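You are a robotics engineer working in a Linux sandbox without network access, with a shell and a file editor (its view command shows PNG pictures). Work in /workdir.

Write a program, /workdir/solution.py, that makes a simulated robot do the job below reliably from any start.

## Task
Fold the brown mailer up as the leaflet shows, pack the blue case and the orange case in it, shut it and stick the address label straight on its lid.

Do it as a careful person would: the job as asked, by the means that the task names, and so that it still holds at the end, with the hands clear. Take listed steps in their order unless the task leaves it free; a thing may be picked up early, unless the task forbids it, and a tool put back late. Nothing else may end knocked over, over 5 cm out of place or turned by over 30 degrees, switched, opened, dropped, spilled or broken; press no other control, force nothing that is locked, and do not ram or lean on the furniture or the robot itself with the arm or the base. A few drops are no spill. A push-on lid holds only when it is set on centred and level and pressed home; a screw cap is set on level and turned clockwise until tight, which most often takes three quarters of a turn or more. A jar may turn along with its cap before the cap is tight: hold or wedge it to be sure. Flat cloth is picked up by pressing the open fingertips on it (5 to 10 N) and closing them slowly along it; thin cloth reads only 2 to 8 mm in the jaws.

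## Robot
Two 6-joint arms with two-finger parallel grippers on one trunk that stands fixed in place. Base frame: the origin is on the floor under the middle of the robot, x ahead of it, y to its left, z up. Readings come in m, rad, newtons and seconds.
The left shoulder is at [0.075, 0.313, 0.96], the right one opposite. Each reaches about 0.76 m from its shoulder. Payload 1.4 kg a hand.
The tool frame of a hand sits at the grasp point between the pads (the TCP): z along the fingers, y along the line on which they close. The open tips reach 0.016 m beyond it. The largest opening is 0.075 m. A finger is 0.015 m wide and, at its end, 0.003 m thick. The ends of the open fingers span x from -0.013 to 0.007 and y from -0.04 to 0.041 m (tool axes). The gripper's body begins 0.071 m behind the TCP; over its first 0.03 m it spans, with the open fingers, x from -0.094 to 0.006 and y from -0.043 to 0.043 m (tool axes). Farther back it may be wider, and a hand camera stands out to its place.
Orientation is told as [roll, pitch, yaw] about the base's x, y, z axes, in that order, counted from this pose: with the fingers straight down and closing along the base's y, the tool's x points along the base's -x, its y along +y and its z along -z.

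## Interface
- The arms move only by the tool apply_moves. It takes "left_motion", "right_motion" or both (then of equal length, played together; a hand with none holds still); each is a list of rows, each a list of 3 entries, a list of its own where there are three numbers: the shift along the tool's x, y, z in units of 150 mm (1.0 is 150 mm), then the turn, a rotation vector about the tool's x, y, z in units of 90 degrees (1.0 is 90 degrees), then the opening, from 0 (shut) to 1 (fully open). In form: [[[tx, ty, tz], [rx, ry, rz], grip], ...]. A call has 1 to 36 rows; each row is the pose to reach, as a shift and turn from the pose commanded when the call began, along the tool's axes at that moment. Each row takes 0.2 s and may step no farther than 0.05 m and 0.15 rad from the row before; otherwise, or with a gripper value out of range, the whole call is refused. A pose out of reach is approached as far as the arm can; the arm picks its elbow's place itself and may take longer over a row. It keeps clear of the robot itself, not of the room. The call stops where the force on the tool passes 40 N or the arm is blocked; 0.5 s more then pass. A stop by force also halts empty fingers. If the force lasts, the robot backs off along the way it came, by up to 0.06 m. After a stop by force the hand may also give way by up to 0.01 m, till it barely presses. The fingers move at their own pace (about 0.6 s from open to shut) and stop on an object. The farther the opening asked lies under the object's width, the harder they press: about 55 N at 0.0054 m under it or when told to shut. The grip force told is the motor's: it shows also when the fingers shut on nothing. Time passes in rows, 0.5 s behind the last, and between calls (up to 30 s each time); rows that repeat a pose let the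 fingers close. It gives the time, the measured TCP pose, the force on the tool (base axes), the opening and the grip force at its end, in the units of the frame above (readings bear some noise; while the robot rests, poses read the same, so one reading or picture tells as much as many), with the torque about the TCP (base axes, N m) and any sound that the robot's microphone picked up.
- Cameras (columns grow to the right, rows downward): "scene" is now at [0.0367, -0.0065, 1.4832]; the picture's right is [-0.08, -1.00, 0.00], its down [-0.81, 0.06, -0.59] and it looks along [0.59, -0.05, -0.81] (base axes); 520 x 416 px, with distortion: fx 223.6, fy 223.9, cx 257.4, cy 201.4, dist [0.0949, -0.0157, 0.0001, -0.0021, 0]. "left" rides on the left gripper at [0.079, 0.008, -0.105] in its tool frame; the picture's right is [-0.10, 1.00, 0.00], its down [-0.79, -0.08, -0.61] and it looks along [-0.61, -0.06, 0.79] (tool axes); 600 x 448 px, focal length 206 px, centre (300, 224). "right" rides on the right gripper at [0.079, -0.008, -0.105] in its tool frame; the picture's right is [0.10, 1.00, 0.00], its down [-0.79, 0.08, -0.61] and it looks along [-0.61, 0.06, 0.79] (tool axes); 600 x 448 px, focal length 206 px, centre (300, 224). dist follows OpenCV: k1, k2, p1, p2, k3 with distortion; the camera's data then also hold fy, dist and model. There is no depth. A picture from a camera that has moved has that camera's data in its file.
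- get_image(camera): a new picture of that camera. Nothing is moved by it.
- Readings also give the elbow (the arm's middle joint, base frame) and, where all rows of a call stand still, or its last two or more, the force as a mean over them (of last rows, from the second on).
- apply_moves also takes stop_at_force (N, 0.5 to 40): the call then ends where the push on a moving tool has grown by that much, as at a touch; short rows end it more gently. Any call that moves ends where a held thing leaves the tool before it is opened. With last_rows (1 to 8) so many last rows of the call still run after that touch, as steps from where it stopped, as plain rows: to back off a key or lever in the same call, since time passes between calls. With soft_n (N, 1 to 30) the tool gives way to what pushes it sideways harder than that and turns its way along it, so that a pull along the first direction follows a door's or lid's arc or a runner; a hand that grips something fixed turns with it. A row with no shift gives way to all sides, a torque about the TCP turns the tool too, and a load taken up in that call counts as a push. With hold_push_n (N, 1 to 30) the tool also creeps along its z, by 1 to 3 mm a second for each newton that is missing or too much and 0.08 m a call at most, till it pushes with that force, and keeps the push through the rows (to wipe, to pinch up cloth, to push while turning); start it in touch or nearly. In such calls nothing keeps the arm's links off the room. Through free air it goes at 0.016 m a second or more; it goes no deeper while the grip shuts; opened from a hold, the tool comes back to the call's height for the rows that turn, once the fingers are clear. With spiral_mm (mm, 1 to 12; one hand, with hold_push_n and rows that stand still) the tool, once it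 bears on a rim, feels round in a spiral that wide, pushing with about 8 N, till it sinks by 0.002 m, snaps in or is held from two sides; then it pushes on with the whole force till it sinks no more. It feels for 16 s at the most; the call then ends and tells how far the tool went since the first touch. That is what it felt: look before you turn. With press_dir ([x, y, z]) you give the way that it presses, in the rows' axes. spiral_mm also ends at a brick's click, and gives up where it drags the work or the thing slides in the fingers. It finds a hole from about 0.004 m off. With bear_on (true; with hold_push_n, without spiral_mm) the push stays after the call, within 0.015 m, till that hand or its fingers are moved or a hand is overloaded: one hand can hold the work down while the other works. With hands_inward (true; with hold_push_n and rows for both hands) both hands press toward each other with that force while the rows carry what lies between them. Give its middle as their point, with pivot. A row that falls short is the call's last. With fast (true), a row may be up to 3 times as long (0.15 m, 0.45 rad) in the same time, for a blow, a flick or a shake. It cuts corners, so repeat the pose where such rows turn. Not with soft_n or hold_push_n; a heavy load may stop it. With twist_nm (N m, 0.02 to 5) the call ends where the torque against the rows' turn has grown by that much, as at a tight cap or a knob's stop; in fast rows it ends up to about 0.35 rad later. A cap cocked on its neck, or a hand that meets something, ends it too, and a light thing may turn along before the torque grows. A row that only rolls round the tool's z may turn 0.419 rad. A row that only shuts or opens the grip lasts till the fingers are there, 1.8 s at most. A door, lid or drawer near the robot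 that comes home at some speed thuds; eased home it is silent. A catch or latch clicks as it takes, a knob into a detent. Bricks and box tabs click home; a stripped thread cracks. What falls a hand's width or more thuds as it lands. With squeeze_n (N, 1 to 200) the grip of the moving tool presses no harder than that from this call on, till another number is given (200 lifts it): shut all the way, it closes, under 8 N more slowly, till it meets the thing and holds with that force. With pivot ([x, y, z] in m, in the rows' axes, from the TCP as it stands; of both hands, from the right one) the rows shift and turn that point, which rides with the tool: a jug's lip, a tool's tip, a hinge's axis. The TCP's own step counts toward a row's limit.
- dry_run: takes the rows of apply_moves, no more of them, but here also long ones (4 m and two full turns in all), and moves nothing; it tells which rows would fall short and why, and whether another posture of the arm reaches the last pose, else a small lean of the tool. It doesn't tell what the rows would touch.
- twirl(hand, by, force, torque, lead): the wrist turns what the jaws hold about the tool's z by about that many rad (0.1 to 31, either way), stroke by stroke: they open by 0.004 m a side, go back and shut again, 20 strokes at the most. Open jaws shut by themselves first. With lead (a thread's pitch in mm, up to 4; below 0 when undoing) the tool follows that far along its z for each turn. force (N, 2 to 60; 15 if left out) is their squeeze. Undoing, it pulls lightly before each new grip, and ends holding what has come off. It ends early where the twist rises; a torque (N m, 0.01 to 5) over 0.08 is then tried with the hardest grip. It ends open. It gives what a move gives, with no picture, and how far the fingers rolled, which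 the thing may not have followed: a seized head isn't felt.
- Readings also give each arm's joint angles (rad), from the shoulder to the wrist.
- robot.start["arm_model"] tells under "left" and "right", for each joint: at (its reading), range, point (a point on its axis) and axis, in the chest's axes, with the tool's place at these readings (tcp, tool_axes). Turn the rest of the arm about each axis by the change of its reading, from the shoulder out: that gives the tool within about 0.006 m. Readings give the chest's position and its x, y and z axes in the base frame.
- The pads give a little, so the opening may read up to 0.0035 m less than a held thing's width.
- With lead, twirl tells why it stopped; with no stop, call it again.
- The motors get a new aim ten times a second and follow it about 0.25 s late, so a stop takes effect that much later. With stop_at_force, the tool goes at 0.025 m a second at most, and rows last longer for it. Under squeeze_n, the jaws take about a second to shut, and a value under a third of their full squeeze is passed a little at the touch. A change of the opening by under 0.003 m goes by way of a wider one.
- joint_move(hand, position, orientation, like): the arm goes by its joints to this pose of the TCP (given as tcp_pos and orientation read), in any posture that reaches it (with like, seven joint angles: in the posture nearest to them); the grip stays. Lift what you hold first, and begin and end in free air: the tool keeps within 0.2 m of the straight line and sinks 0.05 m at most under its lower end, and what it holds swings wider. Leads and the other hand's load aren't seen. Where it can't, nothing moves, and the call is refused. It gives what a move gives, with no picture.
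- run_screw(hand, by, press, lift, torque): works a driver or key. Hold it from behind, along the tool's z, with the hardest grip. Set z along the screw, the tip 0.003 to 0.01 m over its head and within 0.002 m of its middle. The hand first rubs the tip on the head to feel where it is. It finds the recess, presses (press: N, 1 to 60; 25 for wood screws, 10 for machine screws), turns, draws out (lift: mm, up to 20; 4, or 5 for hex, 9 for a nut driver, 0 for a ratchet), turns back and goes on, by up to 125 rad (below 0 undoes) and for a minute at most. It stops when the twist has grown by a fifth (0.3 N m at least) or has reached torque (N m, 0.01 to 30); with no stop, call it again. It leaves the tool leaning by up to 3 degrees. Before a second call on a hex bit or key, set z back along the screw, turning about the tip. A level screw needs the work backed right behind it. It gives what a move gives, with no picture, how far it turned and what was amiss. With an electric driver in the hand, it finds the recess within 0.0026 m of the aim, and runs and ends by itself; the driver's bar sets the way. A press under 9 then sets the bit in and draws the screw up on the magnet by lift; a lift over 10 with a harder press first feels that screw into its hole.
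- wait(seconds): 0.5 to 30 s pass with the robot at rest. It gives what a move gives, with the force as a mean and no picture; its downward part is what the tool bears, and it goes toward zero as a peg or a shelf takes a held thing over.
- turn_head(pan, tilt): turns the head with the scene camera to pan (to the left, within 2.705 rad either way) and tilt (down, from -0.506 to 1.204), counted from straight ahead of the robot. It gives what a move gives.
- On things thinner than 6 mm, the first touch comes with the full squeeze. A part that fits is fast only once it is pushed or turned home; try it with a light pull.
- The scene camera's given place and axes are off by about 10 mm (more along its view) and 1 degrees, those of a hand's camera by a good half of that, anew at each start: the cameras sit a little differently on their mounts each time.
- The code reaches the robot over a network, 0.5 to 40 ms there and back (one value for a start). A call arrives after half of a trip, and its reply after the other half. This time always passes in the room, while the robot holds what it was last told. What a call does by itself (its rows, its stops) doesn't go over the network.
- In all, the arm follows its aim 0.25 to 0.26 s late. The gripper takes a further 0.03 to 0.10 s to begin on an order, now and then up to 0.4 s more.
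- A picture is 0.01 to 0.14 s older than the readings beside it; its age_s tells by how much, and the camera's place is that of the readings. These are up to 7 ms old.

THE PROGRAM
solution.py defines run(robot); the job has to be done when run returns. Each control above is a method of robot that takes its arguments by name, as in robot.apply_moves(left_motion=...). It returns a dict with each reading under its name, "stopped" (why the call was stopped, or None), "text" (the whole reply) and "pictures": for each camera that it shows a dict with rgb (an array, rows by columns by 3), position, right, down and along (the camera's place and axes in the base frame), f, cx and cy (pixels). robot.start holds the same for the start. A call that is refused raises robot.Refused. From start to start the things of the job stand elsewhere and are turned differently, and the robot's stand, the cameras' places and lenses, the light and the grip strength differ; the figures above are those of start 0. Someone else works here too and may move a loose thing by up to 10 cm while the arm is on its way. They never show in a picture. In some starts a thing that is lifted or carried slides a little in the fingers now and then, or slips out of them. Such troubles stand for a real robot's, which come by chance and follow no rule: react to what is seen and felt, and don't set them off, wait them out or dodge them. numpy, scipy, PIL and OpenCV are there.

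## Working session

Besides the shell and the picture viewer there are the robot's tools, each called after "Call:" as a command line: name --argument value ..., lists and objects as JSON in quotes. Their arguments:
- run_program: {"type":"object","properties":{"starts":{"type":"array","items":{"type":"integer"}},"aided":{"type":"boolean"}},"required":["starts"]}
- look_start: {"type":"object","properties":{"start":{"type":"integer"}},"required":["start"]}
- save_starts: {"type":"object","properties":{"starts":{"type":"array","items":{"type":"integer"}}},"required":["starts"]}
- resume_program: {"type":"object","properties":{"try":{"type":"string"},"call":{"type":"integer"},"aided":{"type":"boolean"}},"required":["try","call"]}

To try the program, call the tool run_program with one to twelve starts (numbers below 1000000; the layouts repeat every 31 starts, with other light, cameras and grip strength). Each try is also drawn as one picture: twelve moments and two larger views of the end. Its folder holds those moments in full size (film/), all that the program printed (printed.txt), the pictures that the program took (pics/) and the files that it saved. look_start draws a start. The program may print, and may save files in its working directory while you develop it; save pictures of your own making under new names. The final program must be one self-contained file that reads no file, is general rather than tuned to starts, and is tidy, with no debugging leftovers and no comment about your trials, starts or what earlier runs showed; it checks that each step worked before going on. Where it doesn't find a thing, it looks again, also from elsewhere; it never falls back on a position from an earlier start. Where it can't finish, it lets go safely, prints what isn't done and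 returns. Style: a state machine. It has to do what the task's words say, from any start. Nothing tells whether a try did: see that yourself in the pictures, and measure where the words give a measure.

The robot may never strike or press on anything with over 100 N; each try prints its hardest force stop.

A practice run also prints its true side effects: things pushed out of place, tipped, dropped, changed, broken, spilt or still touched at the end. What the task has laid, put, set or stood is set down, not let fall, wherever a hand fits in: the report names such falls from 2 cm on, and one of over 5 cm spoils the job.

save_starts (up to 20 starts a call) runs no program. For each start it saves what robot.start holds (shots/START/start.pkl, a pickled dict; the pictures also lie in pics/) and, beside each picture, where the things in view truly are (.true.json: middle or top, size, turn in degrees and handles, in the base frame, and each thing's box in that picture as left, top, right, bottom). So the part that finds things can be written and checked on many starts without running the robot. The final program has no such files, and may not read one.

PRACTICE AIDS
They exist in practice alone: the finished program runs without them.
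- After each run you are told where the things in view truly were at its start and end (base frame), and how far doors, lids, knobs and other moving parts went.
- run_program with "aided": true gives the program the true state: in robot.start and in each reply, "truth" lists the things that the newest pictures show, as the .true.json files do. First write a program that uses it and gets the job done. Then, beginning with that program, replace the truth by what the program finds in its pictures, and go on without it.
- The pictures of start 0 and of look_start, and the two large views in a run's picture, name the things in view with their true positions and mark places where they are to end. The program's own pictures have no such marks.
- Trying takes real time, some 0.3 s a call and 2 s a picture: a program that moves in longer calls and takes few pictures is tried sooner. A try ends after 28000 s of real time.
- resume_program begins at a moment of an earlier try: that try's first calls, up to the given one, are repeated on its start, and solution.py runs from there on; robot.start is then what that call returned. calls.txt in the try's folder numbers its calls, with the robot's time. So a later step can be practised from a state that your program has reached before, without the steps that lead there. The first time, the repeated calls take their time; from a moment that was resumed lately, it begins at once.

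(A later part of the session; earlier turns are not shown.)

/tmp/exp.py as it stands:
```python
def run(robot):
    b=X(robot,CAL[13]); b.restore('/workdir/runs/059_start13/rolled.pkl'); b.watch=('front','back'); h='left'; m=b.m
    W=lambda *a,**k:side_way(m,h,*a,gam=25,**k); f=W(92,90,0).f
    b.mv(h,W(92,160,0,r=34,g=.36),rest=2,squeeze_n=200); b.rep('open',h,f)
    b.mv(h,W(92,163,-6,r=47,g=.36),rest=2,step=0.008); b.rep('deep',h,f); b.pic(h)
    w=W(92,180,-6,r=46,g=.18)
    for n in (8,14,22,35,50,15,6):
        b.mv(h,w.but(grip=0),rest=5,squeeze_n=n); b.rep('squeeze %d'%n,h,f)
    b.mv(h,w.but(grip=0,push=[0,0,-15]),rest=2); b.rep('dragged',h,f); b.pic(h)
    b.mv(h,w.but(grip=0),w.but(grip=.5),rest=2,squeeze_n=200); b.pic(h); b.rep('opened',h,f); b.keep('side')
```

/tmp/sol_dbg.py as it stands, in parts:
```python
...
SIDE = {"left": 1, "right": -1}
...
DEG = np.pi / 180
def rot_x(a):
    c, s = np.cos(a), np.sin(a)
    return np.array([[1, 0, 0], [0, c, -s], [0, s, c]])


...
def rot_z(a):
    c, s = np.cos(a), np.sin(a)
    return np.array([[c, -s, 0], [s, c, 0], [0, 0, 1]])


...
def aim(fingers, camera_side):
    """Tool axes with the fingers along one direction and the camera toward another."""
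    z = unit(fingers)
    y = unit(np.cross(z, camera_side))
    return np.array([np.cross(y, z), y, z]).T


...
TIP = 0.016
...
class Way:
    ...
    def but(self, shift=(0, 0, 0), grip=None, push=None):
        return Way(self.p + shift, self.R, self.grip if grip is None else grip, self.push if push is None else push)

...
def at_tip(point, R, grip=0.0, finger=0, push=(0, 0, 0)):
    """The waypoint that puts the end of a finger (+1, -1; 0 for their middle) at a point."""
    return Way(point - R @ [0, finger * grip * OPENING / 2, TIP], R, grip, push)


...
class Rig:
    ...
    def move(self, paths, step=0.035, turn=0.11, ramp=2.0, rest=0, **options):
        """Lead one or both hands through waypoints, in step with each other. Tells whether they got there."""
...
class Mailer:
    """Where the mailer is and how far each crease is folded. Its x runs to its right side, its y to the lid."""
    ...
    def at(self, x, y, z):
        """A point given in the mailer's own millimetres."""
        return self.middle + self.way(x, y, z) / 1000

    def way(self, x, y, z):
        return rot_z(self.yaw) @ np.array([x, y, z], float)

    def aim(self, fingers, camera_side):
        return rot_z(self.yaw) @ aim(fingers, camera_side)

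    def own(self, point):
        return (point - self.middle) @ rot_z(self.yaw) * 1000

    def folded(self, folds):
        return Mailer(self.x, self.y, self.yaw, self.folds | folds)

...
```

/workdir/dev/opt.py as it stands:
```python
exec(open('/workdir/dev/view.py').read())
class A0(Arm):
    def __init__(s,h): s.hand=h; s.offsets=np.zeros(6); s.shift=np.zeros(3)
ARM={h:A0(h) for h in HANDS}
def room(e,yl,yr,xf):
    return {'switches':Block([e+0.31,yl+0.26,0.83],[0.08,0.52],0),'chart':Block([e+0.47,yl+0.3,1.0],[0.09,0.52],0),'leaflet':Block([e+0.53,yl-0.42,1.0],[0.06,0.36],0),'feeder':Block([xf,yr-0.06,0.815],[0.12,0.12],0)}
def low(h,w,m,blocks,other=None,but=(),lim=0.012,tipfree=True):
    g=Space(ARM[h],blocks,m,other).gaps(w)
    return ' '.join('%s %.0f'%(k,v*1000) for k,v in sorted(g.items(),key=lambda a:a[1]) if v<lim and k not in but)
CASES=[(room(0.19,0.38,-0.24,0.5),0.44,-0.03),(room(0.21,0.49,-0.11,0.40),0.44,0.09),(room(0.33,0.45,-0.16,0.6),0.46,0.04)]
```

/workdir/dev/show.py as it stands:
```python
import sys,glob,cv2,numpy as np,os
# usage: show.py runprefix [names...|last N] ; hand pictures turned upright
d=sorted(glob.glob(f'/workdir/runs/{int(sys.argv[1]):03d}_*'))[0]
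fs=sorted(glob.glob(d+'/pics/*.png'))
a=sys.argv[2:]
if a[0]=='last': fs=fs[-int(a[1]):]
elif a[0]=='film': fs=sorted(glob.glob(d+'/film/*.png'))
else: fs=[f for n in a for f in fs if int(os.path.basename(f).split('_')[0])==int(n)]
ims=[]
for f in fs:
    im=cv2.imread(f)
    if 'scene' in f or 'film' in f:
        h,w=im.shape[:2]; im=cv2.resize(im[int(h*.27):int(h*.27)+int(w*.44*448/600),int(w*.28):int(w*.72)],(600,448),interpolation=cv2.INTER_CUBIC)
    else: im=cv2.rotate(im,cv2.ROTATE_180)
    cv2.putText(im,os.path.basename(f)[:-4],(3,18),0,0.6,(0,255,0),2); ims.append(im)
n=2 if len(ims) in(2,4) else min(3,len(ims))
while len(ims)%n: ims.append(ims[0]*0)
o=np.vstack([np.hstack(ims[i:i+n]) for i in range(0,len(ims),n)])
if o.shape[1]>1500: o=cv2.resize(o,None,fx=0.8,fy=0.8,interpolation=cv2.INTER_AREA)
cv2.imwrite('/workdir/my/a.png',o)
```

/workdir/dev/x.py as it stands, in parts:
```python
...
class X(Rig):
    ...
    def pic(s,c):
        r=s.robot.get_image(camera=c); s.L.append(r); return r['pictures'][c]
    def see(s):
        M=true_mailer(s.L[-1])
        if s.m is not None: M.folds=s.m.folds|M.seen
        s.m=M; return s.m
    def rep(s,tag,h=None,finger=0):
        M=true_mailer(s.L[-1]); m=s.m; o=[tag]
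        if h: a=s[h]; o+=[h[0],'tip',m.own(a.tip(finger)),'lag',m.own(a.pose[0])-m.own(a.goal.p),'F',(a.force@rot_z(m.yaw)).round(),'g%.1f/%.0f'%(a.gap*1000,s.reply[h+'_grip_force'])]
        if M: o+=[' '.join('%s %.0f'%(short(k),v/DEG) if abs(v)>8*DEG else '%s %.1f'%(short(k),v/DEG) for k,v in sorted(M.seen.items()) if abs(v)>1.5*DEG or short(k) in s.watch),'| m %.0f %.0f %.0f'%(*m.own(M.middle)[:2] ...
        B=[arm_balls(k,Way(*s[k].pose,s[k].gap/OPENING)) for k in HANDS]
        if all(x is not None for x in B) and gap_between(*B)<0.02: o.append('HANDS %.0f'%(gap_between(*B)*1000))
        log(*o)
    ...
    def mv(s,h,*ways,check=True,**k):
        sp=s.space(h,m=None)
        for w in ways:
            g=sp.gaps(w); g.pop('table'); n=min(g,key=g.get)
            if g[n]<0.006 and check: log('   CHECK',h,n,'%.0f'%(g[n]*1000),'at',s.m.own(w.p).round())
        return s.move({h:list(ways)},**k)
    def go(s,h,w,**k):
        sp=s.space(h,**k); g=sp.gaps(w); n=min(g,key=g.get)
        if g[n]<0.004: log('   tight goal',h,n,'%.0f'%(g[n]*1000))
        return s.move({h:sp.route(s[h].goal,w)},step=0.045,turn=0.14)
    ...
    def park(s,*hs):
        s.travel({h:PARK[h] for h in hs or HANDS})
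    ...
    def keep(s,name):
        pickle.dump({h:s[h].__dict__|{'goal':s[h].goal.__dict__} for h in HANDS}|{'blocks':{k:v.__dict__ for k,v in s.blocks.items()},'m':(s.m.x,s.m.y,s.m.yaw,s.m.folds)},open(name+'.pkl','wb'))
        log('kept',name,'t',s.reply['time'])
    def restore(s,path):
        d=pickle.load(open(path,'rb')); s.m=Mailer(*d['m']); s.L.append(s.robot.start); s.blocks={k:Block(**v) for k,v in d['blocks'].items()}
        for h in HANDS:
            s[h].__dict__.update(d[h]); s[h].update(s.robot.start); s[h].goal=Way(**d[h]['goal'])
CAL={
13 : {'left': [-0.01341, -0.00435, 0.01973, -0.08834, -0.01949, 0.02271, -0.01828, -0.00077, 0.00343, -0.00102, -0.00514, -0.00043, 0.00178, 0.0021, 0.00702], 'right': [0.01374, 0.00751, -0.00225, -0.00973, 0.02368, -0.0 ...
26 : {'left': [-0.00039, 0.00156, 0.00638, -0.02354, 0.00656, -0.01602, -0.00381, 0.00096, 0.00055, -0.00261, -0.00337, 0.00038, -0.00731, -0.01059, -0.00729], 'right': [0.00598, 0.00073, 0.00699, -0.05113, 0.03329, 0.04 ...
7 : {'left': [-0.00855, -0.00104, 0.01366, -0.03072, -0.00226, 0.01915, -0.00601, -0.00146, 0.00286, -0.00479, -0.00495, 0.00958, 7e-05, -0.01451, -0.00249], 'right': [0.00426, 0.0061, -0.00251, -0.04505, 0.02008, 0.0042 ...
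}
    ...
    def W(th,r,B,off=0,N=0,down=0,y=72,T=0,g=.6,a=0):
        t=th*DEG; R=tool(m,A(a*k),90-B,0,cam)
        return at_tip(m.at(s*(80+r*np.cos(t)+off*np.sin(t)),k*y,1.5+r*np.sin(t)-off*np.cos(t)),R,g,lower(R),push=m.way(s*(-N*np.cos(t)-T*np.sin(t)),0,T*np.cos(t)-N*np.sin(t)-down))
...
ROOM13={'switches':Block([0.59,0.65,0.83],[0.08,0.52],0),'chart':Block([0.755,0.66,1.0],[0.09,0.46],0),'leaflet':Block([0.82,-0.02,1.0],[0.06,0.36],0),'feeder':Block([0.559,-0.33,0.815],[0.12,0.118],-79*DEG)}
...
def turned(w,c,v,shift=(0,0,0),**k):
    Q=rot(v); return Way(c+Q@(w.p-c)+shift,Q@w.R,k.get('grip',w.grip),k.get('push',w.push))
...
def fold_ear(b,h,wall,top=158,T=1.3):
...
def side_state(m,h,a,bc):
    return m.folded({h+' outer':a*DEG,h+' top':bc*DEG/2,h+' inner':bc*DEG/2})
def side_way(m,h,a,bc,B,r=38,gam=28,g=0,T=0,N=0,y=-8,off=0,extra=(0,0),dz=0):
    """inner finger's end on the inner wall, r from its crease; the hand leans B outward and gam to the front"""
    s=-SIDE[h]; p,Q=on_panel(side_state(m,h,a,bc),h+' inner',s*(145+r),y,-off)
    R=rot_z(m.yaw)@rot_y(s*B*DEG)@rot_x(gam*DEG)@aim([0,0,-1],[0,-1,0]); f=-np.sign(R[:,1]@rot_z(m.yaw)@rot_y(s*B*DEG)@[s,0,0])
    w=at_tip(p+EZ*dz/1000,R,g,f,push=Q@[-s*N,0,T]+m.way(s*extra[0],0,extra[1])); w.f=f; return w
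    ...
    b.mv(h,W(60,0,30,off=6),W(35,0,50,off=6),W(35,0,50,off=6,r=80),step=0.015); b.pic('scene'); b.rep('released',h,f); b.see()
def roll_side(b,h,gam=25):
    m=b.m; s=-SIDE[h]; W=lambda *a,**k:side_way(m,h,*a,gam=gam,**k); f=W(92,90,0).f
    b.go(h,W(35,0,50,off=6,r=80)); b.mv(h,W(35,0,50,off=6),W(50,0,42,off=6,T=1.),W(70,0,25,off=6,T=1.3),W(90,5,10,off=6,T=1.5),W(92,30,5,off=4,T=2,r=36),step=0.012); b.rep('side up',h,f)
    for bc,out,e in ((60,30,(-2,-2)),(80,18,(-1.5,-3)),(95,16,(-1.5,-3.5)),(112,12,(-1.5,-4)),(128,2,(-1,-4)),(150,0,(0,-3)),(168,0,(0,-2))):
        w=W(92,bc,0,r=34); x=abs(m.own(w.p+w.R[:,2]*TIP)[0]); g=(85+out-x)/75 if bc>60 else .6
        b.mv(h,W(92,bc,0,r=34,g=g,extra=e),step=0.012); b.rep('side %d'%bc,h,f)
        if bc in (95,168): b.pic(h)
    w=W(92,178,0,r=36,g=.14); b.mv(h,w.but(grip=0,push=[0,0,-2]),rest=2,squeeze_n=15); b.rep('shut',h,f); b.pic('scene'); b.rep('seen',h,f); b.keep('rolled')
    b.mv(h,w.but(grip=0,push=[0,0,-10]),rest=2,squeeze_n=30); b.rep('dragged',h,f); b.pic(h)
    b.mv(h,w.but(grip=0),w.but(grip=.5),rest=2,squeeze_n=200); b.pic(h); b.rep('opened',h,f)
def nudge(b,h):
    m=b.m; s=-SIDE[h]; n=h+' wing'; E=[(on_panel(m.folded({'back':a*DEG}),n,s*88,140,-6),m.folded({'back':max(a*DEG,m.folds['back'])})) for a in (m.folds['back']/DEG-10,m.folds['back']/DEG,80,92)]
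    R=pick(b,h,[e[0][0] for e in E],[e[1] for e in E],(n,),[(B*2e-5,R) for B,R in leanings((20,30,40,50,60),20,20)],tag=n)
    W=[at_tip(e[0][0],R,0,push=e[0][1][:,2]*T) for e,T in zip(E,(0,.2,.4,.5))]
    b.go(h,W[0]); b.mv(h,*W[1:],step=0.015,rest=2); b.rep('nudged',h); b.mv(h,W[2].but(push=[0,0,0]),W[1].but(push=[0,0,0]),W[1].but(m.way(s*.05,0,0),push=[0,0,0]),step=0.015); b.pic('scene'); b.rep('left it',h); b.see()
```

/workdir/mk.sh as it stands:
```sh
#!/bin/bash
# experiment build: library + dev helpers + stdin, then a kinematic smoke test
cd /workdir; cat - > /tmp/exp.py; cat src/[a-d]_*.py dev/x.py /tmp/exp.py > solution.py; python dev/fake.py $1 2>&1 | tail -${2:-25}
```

Call:
resume_program --try "runs/059_start13" --call 123 --aided true

```text
start 13: the program ran to its end; ended at 266 s after 14 calls; force stops 0; side effects: pin mailer front is still touched; picture: runs/060_start13/film.png
truly, at the start (base frame, m): brown mailer middle [0.431, -0.007, 0.741], turned -88.0 degrees; blue case middle [0.578, 0.268, 0.748], turned 11.0 degrees; brown mailer inside top [0.435, -0.006, 0.743], turned -88.0 degrees; orange case middle [0.593, 0.175, 0.748], turned 90.0 degrees; address label middle [0.512, -0.339, 0.815], turned -79.0 degrees; brown mailer right front ear middle [0.359, -0.11, 0.741], turned to -0.0 degrees (shut 90.0, open 0.0); brown mailer right outer wall middle [0.434, -0.118, 0.741], turned to -0.0 degrees (shut 90.0, open 0.0); brown mailer front wall middle [0.354, -0.009, 0.741], turned to 0.0 degrees (shut 90.0, open 0.0); brown mailer right wall top middle [0.435, -0.148, 0.741], turned to -0.0 degrees (shut 90.0, open 0.0); brown mailer left front ear middle [0.352, 0.092, 0.741], turned to -0.0 degrees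 (shut 90.0, open 0.0); brown mailer right inner wall middle [0.436, -0.178, 0.741], turned to -0.0 degrees (shut 90.0, open 0.0); brown mailer left inner wall middle [0.426, 0.165, 0.741], turned to -0.0 degrees (shut 90.0, open 0.0); brown mailer left wall top middle [0.427, 0.135, 0.741], turned to -0.0 degrees (shut 90.0, open 0.0); brown mailer left outer wall middle [0.428, 0.104, 0.741], turned to -0.0 degrees (shut 90.0, open 0.0); brown mailer right back ear middle [0.51, -0.106, 0.741], turned to 0.0 degrees (shut 90.0, open 0.0); brown mailer back wall middle [0.508, -0.004, 0.741], turned to -0.0 degrees (shut 90.0, open 0.0)
truly, at the end (base frame, m): brown mailer middle [0.445, 0.051, 0.741], turned -79.0 degrees; blue case middle [0.61, 0.298, 0.748], turned 9.0 degrees; brown mailer inside top [0.449, 0.052, 0.743], turned -79.0 degrees; orange case middle [0.334, 0.324, 0.748], turned 5.0 degrees; brown mailer left inner wall middle [0.43, 0.126, 0.771], turned to 98.9 degrees (shut 90.0, open 0.0); brown mailer left outer wall middle [0.429, 0.133, 0.769], turned to 89.5 degrees (shut 90.0, open 0.0); brown mailer left wall top middle [0.43, 0.13, 0.797], turned to 80.2 degrees (shut 90.0, open 0.0); brown mailer left back ear middle [0.461, 0.135, 0.77], turned to 89.4 degrees (shut 90.0, open 0.0); brown mailer right front ear middle [0.415, -0.058, 0.767], turned to 1.1 degrees (shut 90.0, open 0.0); brown mailer front wall middle [0.396, 0.042, 0.769], turned to 89.4 degrees (shut 90.0, open 0.0); brown mailer right outer wall middle [0.465, -0.058, 0.742], turned to 0.7 degrees (shut 90.0, open 0.0); brown mailer back wall middle [0.497, 0.061, 0.769], turned to 82.7 degrees (shut 90.0, open 0.0); brown mailer right wall top middle [0.471,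 -0.089, 0.742], turned to 0.9 degrees (shut 90.0, open 0.0); brown mailer left lid wing middle [0.488, 0.152, 0.844], turned to 1.4 degrees (shut 90.0, open 0.0); brown mailer right back ear middle [0.515, -0.039, 0.767], turned to 0.1 degrees (shut 90.0, open 0.0); brown mailer right inner wall middle [0.476, -0.118, 0.743], turned to 0.7 degrees (shut 90.0, open 0.0)
truly, parts that move: brown mailer right front ear turns from 90 (shut) to 0 (open) degrees: -0 at the start, -0 to 1.2 on the way, 1.1 at the end; brown mailer right outer wall turns from 90 (shut) to 0 (open) degrees: -0 at the start, -0 to 0.7 on the way, 0.7 at the end; brown mailer front wall turns from 90 (shut) to 0 (open) degrees: 0 at the start, 0 to 90.9 on the way, 89.4 at the end; brown mailer right wall top turns from 90 (shut) to 0 (open) degrees: -0 at the start, -0 to 0.9 on the way, 0.9 at the end; brown mailer left front ear turns from 90 (shut) to 0 (open) degrees: -0 at the start, -0 to 91.4 on the way, 89.4 at the end; brown mailer right inner wall turns from 90 (shut) to 0 (open) degrees: -0 at the start, -0 to 0.8 on the way, 0.7 at the end; brown mailer left inner wall turns from 90 (shut) to 0 (open) degrees: -0 at the start, -0 to 112.3 on the way, 98.9 at the end; brown mailer left wall top turns from 90 (shut) to 0 (open) degrees: -0 at the start, -0 to 88.5 on the way, 80.2 at the end
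```

```bash
cd /workdir; ./l
```

```text
open l tip [-60.   -7.5  26.1] lag [2.8 0.5 0.3] F [-0. -0.  1.] g27.2/1 back 83 front 90 lbe 89 lfe 89 li 69 lo 88 lt 84 | m 0 0 0 
deep l tip [-60.2  -5.7  16.3] lag [1.  2.1 3.9] F [ 0. -0.  2.] g27.2/2 back 83 front 90 lbe 91 lfe 90 li 73 lo 90 lt 88 | m 0 0 0 
squeeze 8 l tip [-66.3  -4.7  16. ] lag [4.4 3.  5.9] F [ 1. -0.  3.] g21.8/6 back 83 front 90 lbe 90 lfe 91 li 87 lo 90 lt 79 | m 0 0 0 
squeeze 14 l tip [-76.9  -4.6  16.6] lag [-0.7  3.2  6. ] F [ 0. -1.  4.] g11.1/9 back 83 front 90 lbe 90 lfe 90 li 111 lo 90 lt 69 | m 0 0 0 
squeeze 22 l tip [-76.6  -5.1  16.7] lag [0.1 2.7 6. ] F [-2. -2.  4.] g10.2/22 back 83 front 90 lbe 90 lfe 90 li 111 lo 90 lt 69 | m 0 0 0 
squeeze 35 l tip [-76.   -5.2  16.9] lag [0.7 2.6 6.2] F [-3. -2.  4.] g9.7/32 back 83 front 90 lbe 90 lfe 90 li 112 lo 90 lt 68 | m 0 0 0 
squeeze 50 l tip [-75.7  -4.7  16.8] lag [1.1 3.1 6. ] F [-5. -4.  6.] g9.5/52 back 83 front 90 lbe 90 lfe 90 li 112 lo 90 lt 68 | m 0 0 0 
squeeze 15 l tip [-75.6  -4.7  16.7] lag [1.1 3.1 6. ] F [-4. -3.  3.] g9.7/18 back 83 front 89 lbe 90 lfe 90 li 112 lo 90 lt 68 | m 0 1 0 
squeeze 6 l tip [-75.2  -4.8  16.7] lag [1.1 3.  6. ] F [-2. -1.  3.] g10.4/7 back 83 front 90 lbe 90 lfe 90 li 112 lo 90 lt 68 | m 0 1 0 
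   >> heard: click
dragged l tip [-76.8  -8.5   5. ] lag [-0.5 -0.4 -5.6] F [-0.  1. 12.] g10.3/7 back 83 front 89 lbe 90 lfe 90 li 99 lo 90 lt 81 | m 0 1 0 
opened l tip [-60.7  -3.9   9.8] lag [2.3 3.9 0.3] F [ 1.  0. -1.] g37.2/0 back 83 front 89 lbe 89 lfe 89 li 99 lo 90 lt 80 | m 0 1 0 
kept side t 266.4
137 266.4 s get_image
```

```bash
cd /workdir; python - <<'E'
s=open('dev/x.py').read()
i=s.index("    b.go(h,W(35,0,50,off=6,r=80))"); j=s.index('def nudge')
s=s[:i]+'''    if entry: b.go(h,W(35,0,50,off=6,r=80)); b.mv(h,W(35,0,50,off=6))
    b.mv(h,W(50,0,42,off=6,T=1.),W(70,0,25,off=6,T=1.3),W(90,5,10,off=6,T=1.5),W(92,30,5,off=4,T=2,r=36),step=0.012); b.rep('side up',h,f)
    for bc,r,out,e in ((60,34,30,(-2,-2)),(80,34,18,(-1.5,-3)),(95,34,16,(-1.5,-3.5)),(112,34,12,(-1.5,-4)),(128,35,2,(-1,-4)),(150,39,2,(0,-2)),(162,44,2,(0,-1))):
        w=W(92,bc,0,r=r); x=abs(m.own(w.p+w.R[:,2]*TIP)[0]); g=(85+out-x)/75 if bc>60 else .6
        b.mv(h,W(92,bc,0 if bc<140 else -5,r=r,g=g,extra=e),step=0.012); b.rep('side %d'%bc,h,f)
    w=W(92,180,-5,r=43,g=.18); b.mv(h,w.but(grip=0),rest=5,squeeze_n=20); b.rep('shut',h,f)
    b.mv(h,w.but(grip=0),rest=2,squeeze_n=6); b.mv(h,w.but(grip=0,push=[0,0,-15]),rest=2); b.rep('dragged',h,f)
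def side_hold(m,h,gam=25,y=0,g=0,F=0):
    s=-SIDE[h]; return at_tip(m.at(s*80,y,14),rot_z(m.yaw)@rot_x(gam*DEG)@aim([0,0,-1],[0,-1,0]),g,push=[0,0,-F])
'''+s[j:]
s=s.replace("def roll_side(b,h,gam=25):","def roll_side(b,h,gam=25,entry=True):")
open('dev/x.py','w').write(s)
E
./mk.sh <<'E'
def run(robot):
    b=X(robot,CAL[13]); b.restore('/workdir/runs/060_start13/side.pkl'); b.watch=('front','back'); m=b.m
    b.mv('left',side_hold(m,'left',g=.5),rest=1); b.mv('left',side_hold(m,'left'),side_hold(m,'left',F=10),rest=2,squeeze_n=50); b.pic('scene'); b.rep('L holds','left')
    w=b['right'].goal.but(push=[0,0,0]); b.mv('right',w,ramp=5); b.mv('right',w.but(grip=.25),rest=2,squeeze_n=200); b.mv('right',w.but(-w.R[:,2]*.07,grip=.25)); b.pic('scene'); b.rep('R off','right')
    m=b.m=m.folded({'left outer':90*DEG,'left top':85*DEG,'left inner':95*DEG,'back':83*DEG,'front':90*DEG})
    fold_ear(b,'right','back'); fold_ear(b,'right','front'); b.keep('ears'); m=b.m; h='right'
    hold=side_hold(m,'left'); tilt=lambda a:turned(hold,m.at(-85,0,0),m.way(0,-a*DEG,0)); W=lambda *a,**k:side_way(m,h,*a,gam=25,**k); f=W(92,90,0).f
    b.go(h,W(0,0,62,r=78,dz=20)); b.mv('left',hold.but(push=[0,0,-3]),tilt(9).but(push=[0,0,-3]),ramp=5); b.mv(h,W(0,0,62,r=38,dz=12),step=0.015); b.rep('under',h,f)
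    b.move({h:[W(20,0,62,off=6,T=1),W(25,0,60,off=6,T=1.3),W(30,0,56,off=6,T=1.3)],'left':[tilt(5),hold,hold.but(push=[0,0,-14])]},step=0.012,ramp=5); b.rep('down',h,f)
    roll_side(b,h,entry=False); b.pic('scene'); b.rep('done',h); b.keep('box')
E
```

```text
   tight goal right right back ear -1
   tight goal right right front ear 4
   tight goal right feeder -27
   CHECK right feeder -8 at [196. -15.  19.]
fake time 61
```

Call:
resume_program --try "runs/060_start13" --call 137 --aided true

```text
start 13: the program ran to its end; ended at 344 s after 48 calls; force stops 1, the hardest at 40 N; side effects: pin mailer is still touched; pin mailer right front ear is still touched; pin mailer left side is still touched; pin mailer left inner is still touched; picture: runs/061_start13/film.png
truly, at the start (base frame, m): brown mailer middle [0.431, -0.007, 0.741], turned -88.0 degrees; blue case middle [0.578, 0.268, 0.748], turned 11.0 degrees; brown mailer inside top [0.435, -0.006, 0.743], turned -88.0 degrees; orange case middle [0.593, 0.175, 0.748], turned 90.0 degrees; address label middle [0.512, -0.339, 0.815], turned -79.0 degrees; brown mailer right front ear middle [0.359, -0.11, 0.741], turned to -0.0 degrees (shut 90.0, open 0.0); brown mailer right outer wall middle [0.434, -0.118, 0.741], turned to -0.0 degrees (shut 90.0, open 0.0); brown mailer front wall middle [0.354, -0.009, 0.741], turned to 0.0 degrees (shut 90.0, open 0.0); brown mailer right wall top middle [0.435, -0.148, 0.741], turned to -0.0 degrees (shut 90.0, open 0.0); brown mailer left front ear middle [0.352, 0.092, 0.741], turned to -0.0 degrees (shut 90.0, open 0.0); brown mailer right inner wall middle [0.436, -0.178, 0.741], turned to -0.0 degrees (shut 90.0, open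 0.0); brown mailer left inner wall middle [0.426, 0.165, 0.741], turned to -0.0 degrees (shut 90.0, open 0.0); brown mailer left wall top middle [0.427, 0.135, 0.741], turned to -0.0 degrees (shut 90.0, open 0.0); brown mailer left outer wall middle [0.428, 0.104, 0.741], turned to -0.0 degrees (shut 90.0, open 0.0); brown mailer right back ear middle [0.51, -0.106, 0.741], turned to 0.0 degrees (shut 90.0, open 0.0); brown mailer back wall middle [0.508, -0.004, 0.741], turned to -0.0 degrees (shut 90.0, open 0.0)
truly, at the end (base frame, m): brown mailer middle [0.448, 0.05, 0.741], turned -79.0 degrees; blue case middle [0.61, 0.298, 0.748], turned 9.0 degrees; brown mailer inside top [0.451, 0.051, 0.743], turned -79.0 degrees; orange case middle [0.334, 0.324, 0.748], turned 5.0 degrees; address label middle [0.512, -0.343, 0.815], turned -77.0 degrees; brown mailer left outer wall middle [0.432, 0.132, 0.769], turned to 89.8 degrees (shut 90.0, open 0.0); brown mailer left inner wall middle [0.434, 0.126, 0.771], turned to 99.6 degrees (shut 90.0, open 0.0); brown mailer right front ear middle [0.432, -0.033, 0.77], turned to 91.6 degrees (shut 90.0, open 0.0); brown mailer left wall top middle [0.433, 0.129, 0.797], turned to 80.9 degrees (shut 90.0, open 0.0); brown mailer left back ear middle [0.464, 0.135, 0.77], turned to 89.4 degrees (shut 90.0, open 0.0); brown mailer right outer wall middle [0.468, -0.059, 0.742], turned to 0.4 degrees (shut 90.0, open 0.0); brown mailer right back ear middle [0.493, -0.023, 0.77], turned to 89.5 degrees (shut 90.0, open 0.0); brown mailer right wall top middle [0.473, -0.089, 0.742], turned to -0.3 degrees (shut 90.0, open 0.0); brown mailer front wall middle [0.396, 0.041, 0.769], turned to 84.2 degrees (shut 90.0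, open 0.0); brown mailer right inner wall middle [0.479, -0.119, 0.742], turned to -0.4 degrees (shut 90.0, open 0.0); brown mailer back wall middle [0.5, 0.06, 0.769], turned to 82.6 degrees (shut 90.0, open 0.0)
truly, parts that move: brown mailer right front ear turns from 90 (shut) to 0 (open) degrees: -0 at the start, -0 to 153.8 on the way, 91.6 at the end; brown mailer right outer wall turns from 90 (shut) to 0 (open) degrees: -0 at the start, -6.2 to 0.7 on the way, 0.4 at the end; brown mailer front wall turns from 90 (shut) to 0 (open) degrees: 0 at the start, 0 to 89.6 on the way, 84.2 at the end; brown mailer right wall top turns from 90 (shut) to 0 (open) degrees: -0 at the start, -3.7 to 0.9 on the way, -0.3 at the end; brown mailer left front ear turns from 90 (shut) to 0 (open) degrees: -0 at the start, -0 to 91.4 on the way, 89.4 at the end; brown mailer right inner wall turns from 90 (shut) to 0 (open) degrees: -0 at the start, -3.2 to 0.7 on the way, -0.4 at the end; brown mailer left inner wall turns from 90 (shut) to 0 (open) degrees: -0 at the start, -0 to 112.3 on the way, 99.6 at the end; brown mailer left wall top turns from 90 (shut) to 0 (open) degrees: -0 at the start, -0 to 88.4 on the way, 80.9 at the end
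```

```bash
cd /workdir; ./l; python dev/show.py 61 last 6
```

```text
L holds l tip [-81.6  -1.3  13.5] lag [-1.5 -1.2 -0.4] F [ 1.  1. 12.] g8.3/52 back 83 front 89 lbe 89 li 100 lo 90 lt 81 | m 0 1 0 
R off r tip [ 79.8 -58.4  72.9] lag [ 1.3 -0.5  1.7] F [ 1. -2. -0.] g19.4/0 back 83 front 88 lbe 90 li 100 lo 90 lt 81 | m 0 1 0 
picked right back ear right gap 9 (0, 'right back ear') own lean 40 az -41 cam -166
   tight goal right right back ear -1
ear 30 r tip [105.4  44.6  34.1] lag [-4.3  2.   4.3] F [ 1.  4. -0.] g0.1/40 front 85 lbe 89 li 100 lo 90 lt 81 rbe 36 | m 0 0 -1 
ear 0 f[ 0.8 -0.1  1.3] r tip [99.2 34.2 35.9] lag [-1.5  4.9  4.6] F [ 0.  2. -1.] g0.1/40 front 84 lbe 90 li 100 lo 90 lt 81 rbe 55 | m 0 0 -1 
ear 1 f[ 0.4 -0.1  1.3] r tip [85.2 19.1 30.9] lag [-0.8 -2.7 -1.1] F [2. 0. 0.] g0.1/40 front 84 lbe 90 li 100 lo 90 lt 81 rbe 90 | m 0 0 -1 
ear 2 f[ 0.1 -0.4  1.2] r tip [66.8 22.8 34.7] lag [-2.8 -0.2  2.7] F [ 1. -1.  0.] g0.1/40 back 83 front 84 lbe 90 li 100 lo 90 lt 81 rbe 123 | m 0 0 -1 
ear 3 f[ 0.1 -0.   0.3] r tip [58.6 29.9 31.9] lag [-1.5  1.4  0.6] F [ 1. -2.  2.] g0.1/40 back 83 front 84 lbe 89 li 100 lo 90 lt 81 rbe 143 | m 0 0 -1 
ear 4 f[-0.1  0.4 -0. ] r tip [53.3 34.1 27.9] lag [-0.2 -1.4 -2.4] F [ 0. -0.  0.] g0.1/40 back 83 front 84 lbe 90 li 100 lo 90 lt 81 rbe 154 | m 0 0 -1 
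ear 5 f[-0.4  0.8 -0.5] r tip [52.5 34.9 28.7] lag [-1.  -0.6 -1.7] F [ 0. -1. -0.] g0.1/40 back 83 front 84 lbe 90 li 100 lo 90 lt 81 rbe 156 | m 0 0 -1 
held r tip [53.1 35.1 28.3] lag [-0.4 -0.4 -2.1] F [-0.  0.  1.] g0.1/40 back 83 front 84 lbe 90 li 100 lo 90 lt 81 rbe 156 | m 0 0 -1 
released r tip [109.6  13.   54.1] lag [-1.2 -0.2 -0.5] F [ 0.  2. -1.] g0.1/40 front 84 lbe 90 li 100 lo 90 lt 81 rbe 90 | m 0 0 -1 
picked right front ear right gap 10 (1, 'right front ear') own lean 40 az 20 cam -160
   tight goal right right front ear 2
ear 30 r tip [106.2 -46.8  30.9] lag [-3.6 -4.6  1.3] F [ 1. -3.  1.] g0.1/40 back 83 front 83 lbe 90 li 100 lo 90 lt 81 rbe 90 rfe 29 | m 0 1 1 
ear 0 f[1.1 0.5 1.8] r tip [ 98.8 -37.7  31.8] lag [-1.8 -8.7  0.7] F [ 1. -5.  1.] g0.1/40 back 83 front 83 lbe 90 li 100 lo 90 lt 81 rbe 90 rfe 51 | m 0 1 1 
ear 1 f[0.8 0.4 1.6] r tip [ 85.2 -19.3  32.3] lag [-0.7  2.   0.6] F [ 1. -1.  0.] g0.1/40 front 83 lbe 90 li 100 lo 90 lt 81 rbe 90 rfe 89 | m 0 1 1 
ear 2 f[0.6 0.1 1.2] r tip [ 67.8 -23.2  31.1] lag [-1.8 -0.5 -0.6] F [1. 1. 1.] g0.1/40 back 83 front 83 lbe 90 li 100 lo 90 lt 81 rbe 90 rfe 120 | m 0 1 1 
ear 3 f[ 0.5 -0.2  0.9] r tip [ 59.5 -29.5  29.3] lag [-0.6 -1.5 -1.8] F [ 0.  2. -1.] g0.1/40 back 83 front 83 lbe 90 li 100 lo 90 lt 81 rbe 90 rfe 139 | m 0 1 1 
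ear 4 f[ 0.1 -0.1  0.7] r tip [ 51.1 -35.5  31.8] lag [-2.3 -0.3  1.5] F [ 1. -1. -1.] g0.1/41 back 83 front 82 lbe 90 li 100 lo 90 lt 81 rbe 90 rfe 154 | m 0 1 1 
ear 5 f[-0.2 -0.1  0.6] r tip [ 51.7 -35.2  31.7] lag [-1.8  0.1  1.5] F [1. 1. 1.] g0.1/40 back 83 front 82 lbe 90 li 100 lo 90 lt 81 rbe 90 rfe 153 | m 0 1 1 
held r tip [ 51.7 -35.3  31.8] lag [-1.8 -0.   1.6] F [ 1.  0. -1.] g0.1/41 back 83 front 82 lbe 90 li 100 lo 90 lt 81 rbe 90 rfe 153 | m 0 1 1 
released r tip [112.7 -19.   54. ] lag [-1.6 -0.1 -0.3] F [-0. -1.  0.] g0.1/40 back 83 front 82 lbe 90 li 100 lo 90 lt 81 rbe 90 rfe 88 | m 0 1 1 
kept ears t 319.1
   tight goal right feeder -27
   CHECK right feeder -9 at [196. -15.  19.]
   >> stopped in row 3 (right hand): the force on the tool passed its limit at 40 N (the readings are from after the stop); the commanded pose is now the measured one
under r tip [189.6   1.9  28.3] lag [0. 0. 0.] F [-0.  0.  0.] g0.1/0 back 83 front 82 lbe 89 li 100 lo 90 lt 81 rfe 88 ri -3.2 ro -6.2 rt -3.7 | m -2 0 -1 z12 t8
down r tip [170.9  -8.   49.5] lag [-2.2  0.1  4.3] F [ 1.  1. -1.] g0.1/0 back 83 front 82 lbe 89 li 100 lo 90 lt 81 rbe 90 rfe 88 | m 1 2 -1 
side up r tip [ 54.9 -10.1  91.9] lag [-9.7 -2.  -4.4] F [ 0. -1.  0.] g0.1/0 back 83 front 82 lbe 90 li 100 lo 90 lt 81 rbe 90 rfe 88 | m 1 2 0 
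side 60 r tip [ 37.4 -13.1  71.7] lag [-10.7  -4.5  -8.3] F [ 1. -1. -1.] g44.9/0 back 83 front 82 lbe 90 li 100 lo 90 lt 81 rbe 90 rfe 88 | m 1 2 0 
side 80 r tip [ 38.8 -17.8  54.1] lag [ -4.4  -8.8 -13.7] F [0. 0. 0.] g59.7/0 back 83 front 82 lbe 90 li 100 lo 90 lt 81 rbe 90 rfe 88 | m 1 2 0 
side 95 r tip [ 38.7 -19.4  42.8] lag [ -3.5 -10.2 -15.4] F [-0. -0.  0.] g58.7/0 back 83 front 82 lbe 90 li 100 lo 90 lt 81 rbe 90 rfe 88 | m 1 2 0 
side 112 r tip [ 41.6 -21.4  30.2] lag [ -2.6 -12.4 -17.1] F [-0.  0.  2.] g52.7/0 back 83 front 82 lbe 90 li 100 lo 90 lt 81 rbe 90 rfe 88 | m 1 2 0  HANDS 16
side 128 r tip [ 47.8 -23.9  19.9] lag [  0.3 -14.9 -17.6] F [0. 0. 0.] g39.7/0 back 83 front 82 lbe 90 li 100 lo 90 lt 81 rbe 90 rfe 88 | m 1 2 0  HANDS 13
   CHECK right other arm -9 at [ 70. -15.  40.]
side 150 r tip [ 60.4 -13.3  16.4] lag [ 4.8 -5.  -7.7] F [ 1. -1.  0.] g31.5/0 back 83 front 82 lbe 90 li 100 lo 90 lt 81 rbe 90 rfe 88 | m 1 2 0  HANDS 3
   CHECK right other arm -7 at [ 73. -15.  31.]
side 162 r tip [64.5 -9.  11.7] lag [ 3.2 -1.  -3.8] F [ 0. -0.  1.] g25.9/0 back 83 front 82 lbe 90 li 100 lo 90 lt 81 rbe 90 rfe 88 | m 1 2 0  HANDS 5
   CHECK right other arm 1 at [ 80. -15.  28.]
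shut r tip [ 79.4 -10.1  11.2] lag [-0.6 -1.9 -2.6] F [1. 0. 0.] g2.6/21 back 83 front 82 lbe 90 li 99 lo 90 lt 81 rbe 90 rfe 92 | m 2 3 0 z2 t1 HANDS 14
   CHECK right other arm 2 at [ 80. -15.  28.]
   CHECK right other arm 2 at [ 80. -15.  28.]
dragged r tip [ 79.5 -13.3   4.2] lag [-0.2 -4.9 -9.4] F [-0.  1. 12.] g3.2/8 back 83 front 84 lbe 89 li 100 lo 90 lt 81 rbe 90 rfe 92 | m 2 3 0  HANDS 15
done r tip [ 81.1 -13.3   4.4] lag [-0.2 -4.9 -9.4] F [-0.  1. 12.] g3.2/8 back 83 front 84 lbe 89 li 100 lo 90 lt 81 rbe 90 rfe 92 | m 2 3 0  HANDS 15
kept box t 343.8
185 343.8 s get_image
```

View /workdir/my/a.png

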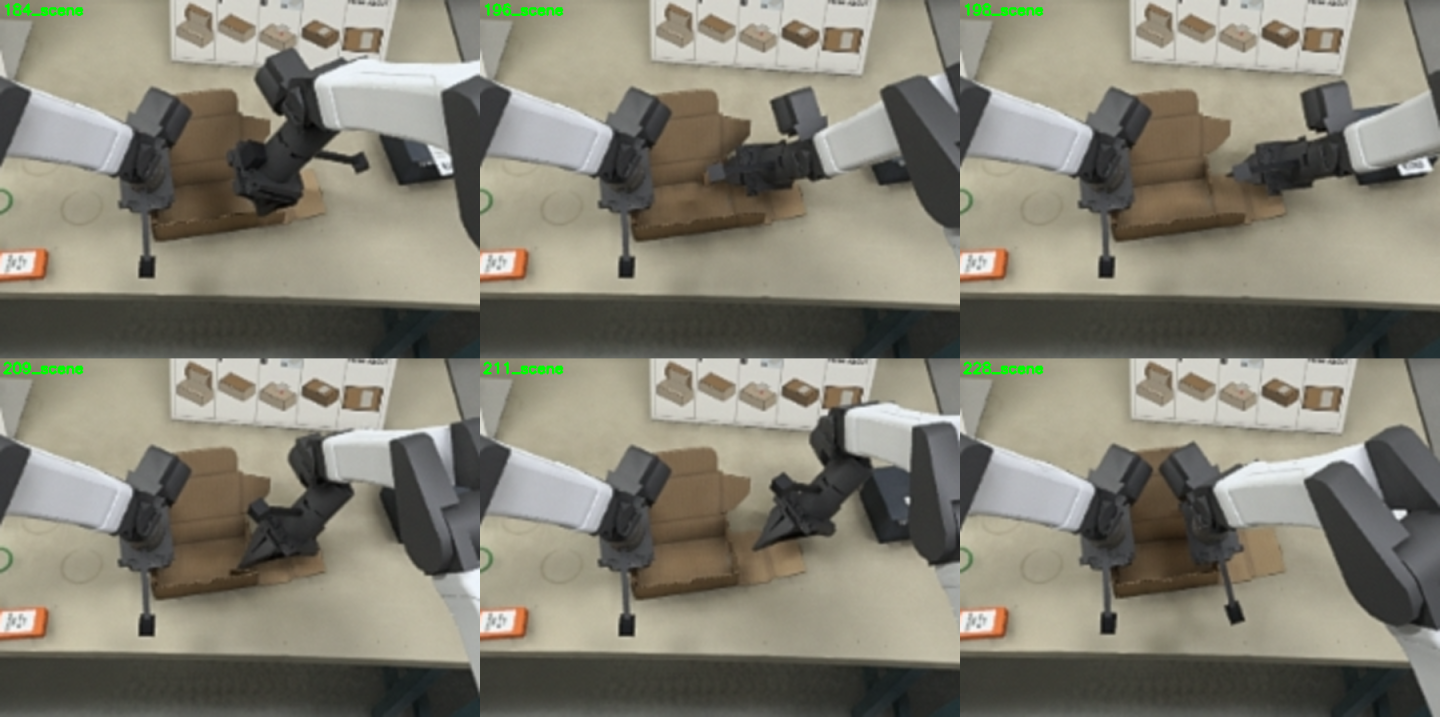

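```bash
cd /workdir; grep " 319.1" runs/061_start13/calls.txt; cat > /tmp/s5.py <<'E'
exec(open('/workdir/dev/opt.py').read())
for yaw in (-70,-80,-90,-100):
 for gl,gr in ((25,25),(40,15),(15,40),(10,30),(30,10)):
  m=Mailer(0.44,0.14,yaw*DEG,{'front':84*DEG,'back':83*DEG,'right front ear':88*DEG,'right back ear':88*DEG}); m=side_state(m,'left',90,180)
  o=side_hold(m,'left',gam=gl); out=[low('left',o,m,ROOM13,None,but=('left outer','left inner','left top','left front ear','left back ear','floor','table'))]
  for a,bc,B,g,off,r in ((10,0,58,0,8,70),(92,90,0,.8,0,34),(92,128,0,.55,0,35),(92,162,-5,.3,0,44)):
    w=side_way(m,'right',a,bc,B,gam=gr,g=g,off=off,r=r); out.append(low('right',w,side_state(m,'right',a,bc),ROOM13,o,but=('right outer','right inner','right top','right front ear','right back ear','floor','table')))
  print(yaw,gl,gr,out)
E
python /tmp/s5.py
```

```text
168 319.1 s apply_moves
169 319.1 s get_image
-70 25 25 ['left wing 11 lid 11', '', '', '', 'other arm -3']
-70 40 15 ['front 9', '', 'flap 7 lid 7', 'right wing 4 lid 4 flap 7', 'flap -1 lid 1 right wing 2 joints 12']
-70 15 40 ['left wing -7 lid -7 flap -4', '', '', '', 'front 2']
-70 10 30 ['flap -20 left wing -14 lid -14', '', '', '', '']
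-70 30 10 ['', '', 'joints -84 lid -2 flap -1 right wing 9', 'joints -84 right wing -4 lid -4 flap -1', 'joints -84 lid -7 right wing -7 flap -6']
-80 25 25 ['left wing 11 lid 11', '', '', '', 'other arm -1']
-80 40 15 ['front 9', '', 'flap 7 lid 7', 'lid 4 right wing 4 flap 7', 'lid 1 right wing 2 flap 3']
-80 15 40 ['left wing -7 lid -7 flap -6', '', '', '', 'front 2']
-80 10 30 ['flap -19 left wing -14 lid -14', '', '', '', '']
-80 30 10 ['', '', 'joints -84 lid -2 flap -1 right wing 9', 'joints -84 right wing -4 lid -4 flap -1', 'joints -84 flap -8 lid -7 right wing -7']
-90 25 25 ['lid 11 left wing 11', '', '', '', 'other arm 4']
-90 40 15 ['front 9', '', 'flap 7 lid 7', 'lid 4 right wing 4 flap 7', 'lid 1 right wing 2 flap 9']
-90 15 40 ['left wing -7 lid -7 flap -5', '', '', '', 'front 2']
-90 10 30 ['flap -15 left wing -14 lid -14', '', '', '', '']
-90 30 10 ['', '', 'lid -2 flap -1 right wing 9', 'lid -4 right wing -4 flap -1', 'joints -84 lid -7 right wing -7 flap -6']
-100 25 25 ['lid 11 left wing 11', '', '', '', 'other arm 5']
-100 40 15 ['front 9', '', 'flap 7 lid 7', 'lid 4 right wing 4 flap 7', 'lid 1 right wing 2']
-100 15 40 ['left wing -7 lid -7 flap 0', 'joints -11', '', '', 'front 2']
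-100 10 30 ['lid -14 left wing -14 flap -7', '', '', '', '']
-100 30 10 ['', '', 'lid -2 flap -1 right wing 9', 'lid -4 right wing -4 flap -1', 'joints -84 lid -7 right wing -7 flap -0']
```

```bash
cd /workdir; sed -i 's/W(92,bc,0 if bc<140 else -5,r=r/W(92,bc,0,r=r/; s/w=W(92,180,-5,r=43,g=.18)/w=W(92,180,0,r=43,g=.14)/' dev/x.py
./mk.sh <<'E'
def run(robot):
    b=X(robot,CAL[13]); b.restore('/workdir/runs/061_start13/ears.pkl'); b.watch=('front','back'); m0=b.m; h='right'
    m=b.m=Mailer(0.44,0.12,-85*DEG,m0.folds); hold=side_hold(m,'left'); b.mv('left',side_hold(m0,'left'),side_hold(m0,'left').but([0,0,.015]),hold.but([0,0,.015]),hold.but(push=[0,0,-3]),ramp=5,step=0.02)
    tilt=lambda a:turned(hold,m.at(-85,0,0),m.way(0,-a*DEG,0)); W=lambda *a,**k:side_way(m,h,*a,gam=28,**k); f=W(92,90,0).f
    b.go(h,W(0,0,58,r=78,dz=20)); b.mv('left',tilt(12).but(push=[0,0,-3]),ramp=5); b.mv(h,W(0,0,58,r=34,dz=14),step=0.015); b.rep('under',h,f)
    b.move({h:[W(20,0,58,off=6,T=1),W(25,0,58,off=6,T=1.3),W(30,0,56,off=6,T=1.3)],'left':[tilt(6),hold,hold.but(push=[0,0,-14])]},step=0.012,ramp=5); b.rep('down',h,f)
    roll_side(b,h,gam=28,entry=False); b.pic('scene'); b.rep('done',h); b.keep('box')
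    w=b[h].goal.but(push=[0,0,0]); b.mv(h,w,ramp=5); b.mv(h,w.but(grip=.4),rest=1,squeeze_n=200); b.mv(h,w.but(-w.R[:,2]*.08,grip=.4)); b.pic(h); b.rep('off',h)
    b.mv('left',hold,ramp=5); b.mv('left',hold.but(grip=.4),rest=1,squeeze_n=200); b.mv('left',hold.but(-hold.R[:,2]*.08,grip=.4)); b.pic('left'); b.park(); b.pic('scene'); b.rep('free'); b.see(); b.keep('free')
E
```

```text
fake time 38
```

Call:
resume_program --try "runs/061_start13" --call 169 --aided true

```text
start 13: the program ran to its end; ended at 361 s after 28 calls; force stops 0; side effects: none; picture: runs/062_start13/film.png
truly, at the start (base frame, m): brown mailer middle [0.431, -0.007, 0.741], turned -88.0 degrees; blue case middle [0.578, 0.268, 0.748], turned 11.0 degrees; brown mailer inside top [0.435, -0.006, 0.743], turned -88.0 degrees; orange case middle [0.593, 0.175, 0.748], turned 90.0 degrees; address label middle [0.512, -0.339, 0.815], turned -79.0 degrees; brown mailer right front ear middle [0.359, -0.11, 0.741], turned to -0.0 degrees (shut 90.0, open 0.0); brown mailer right outer wall middle [0.434, -0.118, 0.741], turned to -0.0 degrees (shut 90.0, open 0.0); brown mailer front wall middle [0.354, -0.009, 0.741], turned to 0.0 degrees (shut 90.0, open 0.0); brown mailer right wall top middle [0.435, -0.148, 0.741], turned to -0.0 degrees (shut 90.0, open 0.0); brown mailer left front ear middle [0.352, 0.092, 0.741], turned to -0.0 degrees (shut 90.0, open 0.0); brown mailer right inner wall middle [0.436, -0.178, 0.741], turned to -0.0 degrees (shut 90.0, open 0.0); brown mailer left inner wall middle [0.426, 0.165, 0.741], turned to -0.0 degrees (shut 90.0, open 0.0); brown mailer left wall top middle [0.427, 0.135, 0.741], turned to -0.0 degrees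 (shut 90.0, open 0.0); brown mailer left outer wall middle [0.428, 0.104, 0.741], turned to -0.0 degrees (shut 90.0, open 0.0); brown mailer right back ear middle [0.51, -0.106, 0.741], turned to 0.0 degrees (shut 90.0, open 0.0); brown mailer back wall middle [0.508, -0.004, 0.741], turned to -0.0 degrees (shut 90.0, open 0.0)
truly, at the end (base frame, m): brown mailer middle [0.441, 0.12, 0.741], turned -85.0 degrees; blue case middle [0.61, 0.298, 0.748], turned 9.0 degrees; brown mailer inside top [0.444, 0.12, 0.743], turned -85.0 degrees; orange case middle [0.334, 0.324, 0.748], turned 5.0 degrees; address label middle [0.512, -0.339, 0.815], turned -79.0 degrees; yellow lead middle [0.363, 0.462, 0.743]; green lead middle [0.447, 0.462, 0.743]; yellow plug middle [0.34, 0.588, 0.748], turned 4.0 degrees; yellow plug middle [0.386, 0.588, 0.748], turned 175.0 degrees; brown mailer left lid wing middle [0.495, 0.216, 0.844], turned to 1.3 degrees (shut 90.0, open 0.0); brown mailer left wall top middle [0.434, 0.2, 0.797], turned to 79.9 degrees (shut 90.0, open 0.0); green plug middle [0.424, 0.588, 0.747], turned 177.0 degrees; brown mailer left front ear middle [0.402, 0.197, 0.77], turned to 89.3 degrees (shut 90.0, open 0.0); brown mailer left outer wall middle [0.434, 0.203, 0.769], turned to 89.5 degrees (shut 90.0, open 0.0); brown mailer left inner wall middle [0.434, 0.196, 0.771], turned to 99.2 degrees (shut 90.0, open 0.0); brown mailer left back ear middle [0.466, 0.202, 0.77], turned to 89.3 degrees (shut 90.0, open 0.0)
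truly, parts that move: brown mailer right front ear turns from 90 (shut) to 0 (open) degrees: -0 at the start, -0 to 153.8 on the way, 89.4 at the end; brown mailer right outer wall turns from 90 (shut) to 0 (open) degrees: -0 at the start, -0 to 91.3 on the way, 89.7 at the end; brown mailer front wall turns from 90 (shut) to 0 (open) degrees: 0 at the start, 0 to 89.4 on the way, 81.9 at the end; brown mailer right wall top turns from 90 (shut) to 0 (open) degrees: -0 at the start, -0 to 86.4 on the way, 72 at the end; brown mailer left front ear turns from 90 (shut) to 0 (open) degrees: -0 at the start, -0 to 89.4 on the way, 89.3 at the end; brown mailer right inner wall turns from 90 (shut) to 0 (open) degrees: -0 at the start, -0 to 108.4 on the way, 106.9 at the end; brown mailer left inner wall turns from 90 (shut) to 0 (open) degrees: -0 at the start, -0 to 100 on the way, 99.2 at the end; brown mailer left wall top turns from 90 (shut) to 0 (open) degrees: -0 at the start, -0 to 81.3 on the way, 79.9 at the end
```

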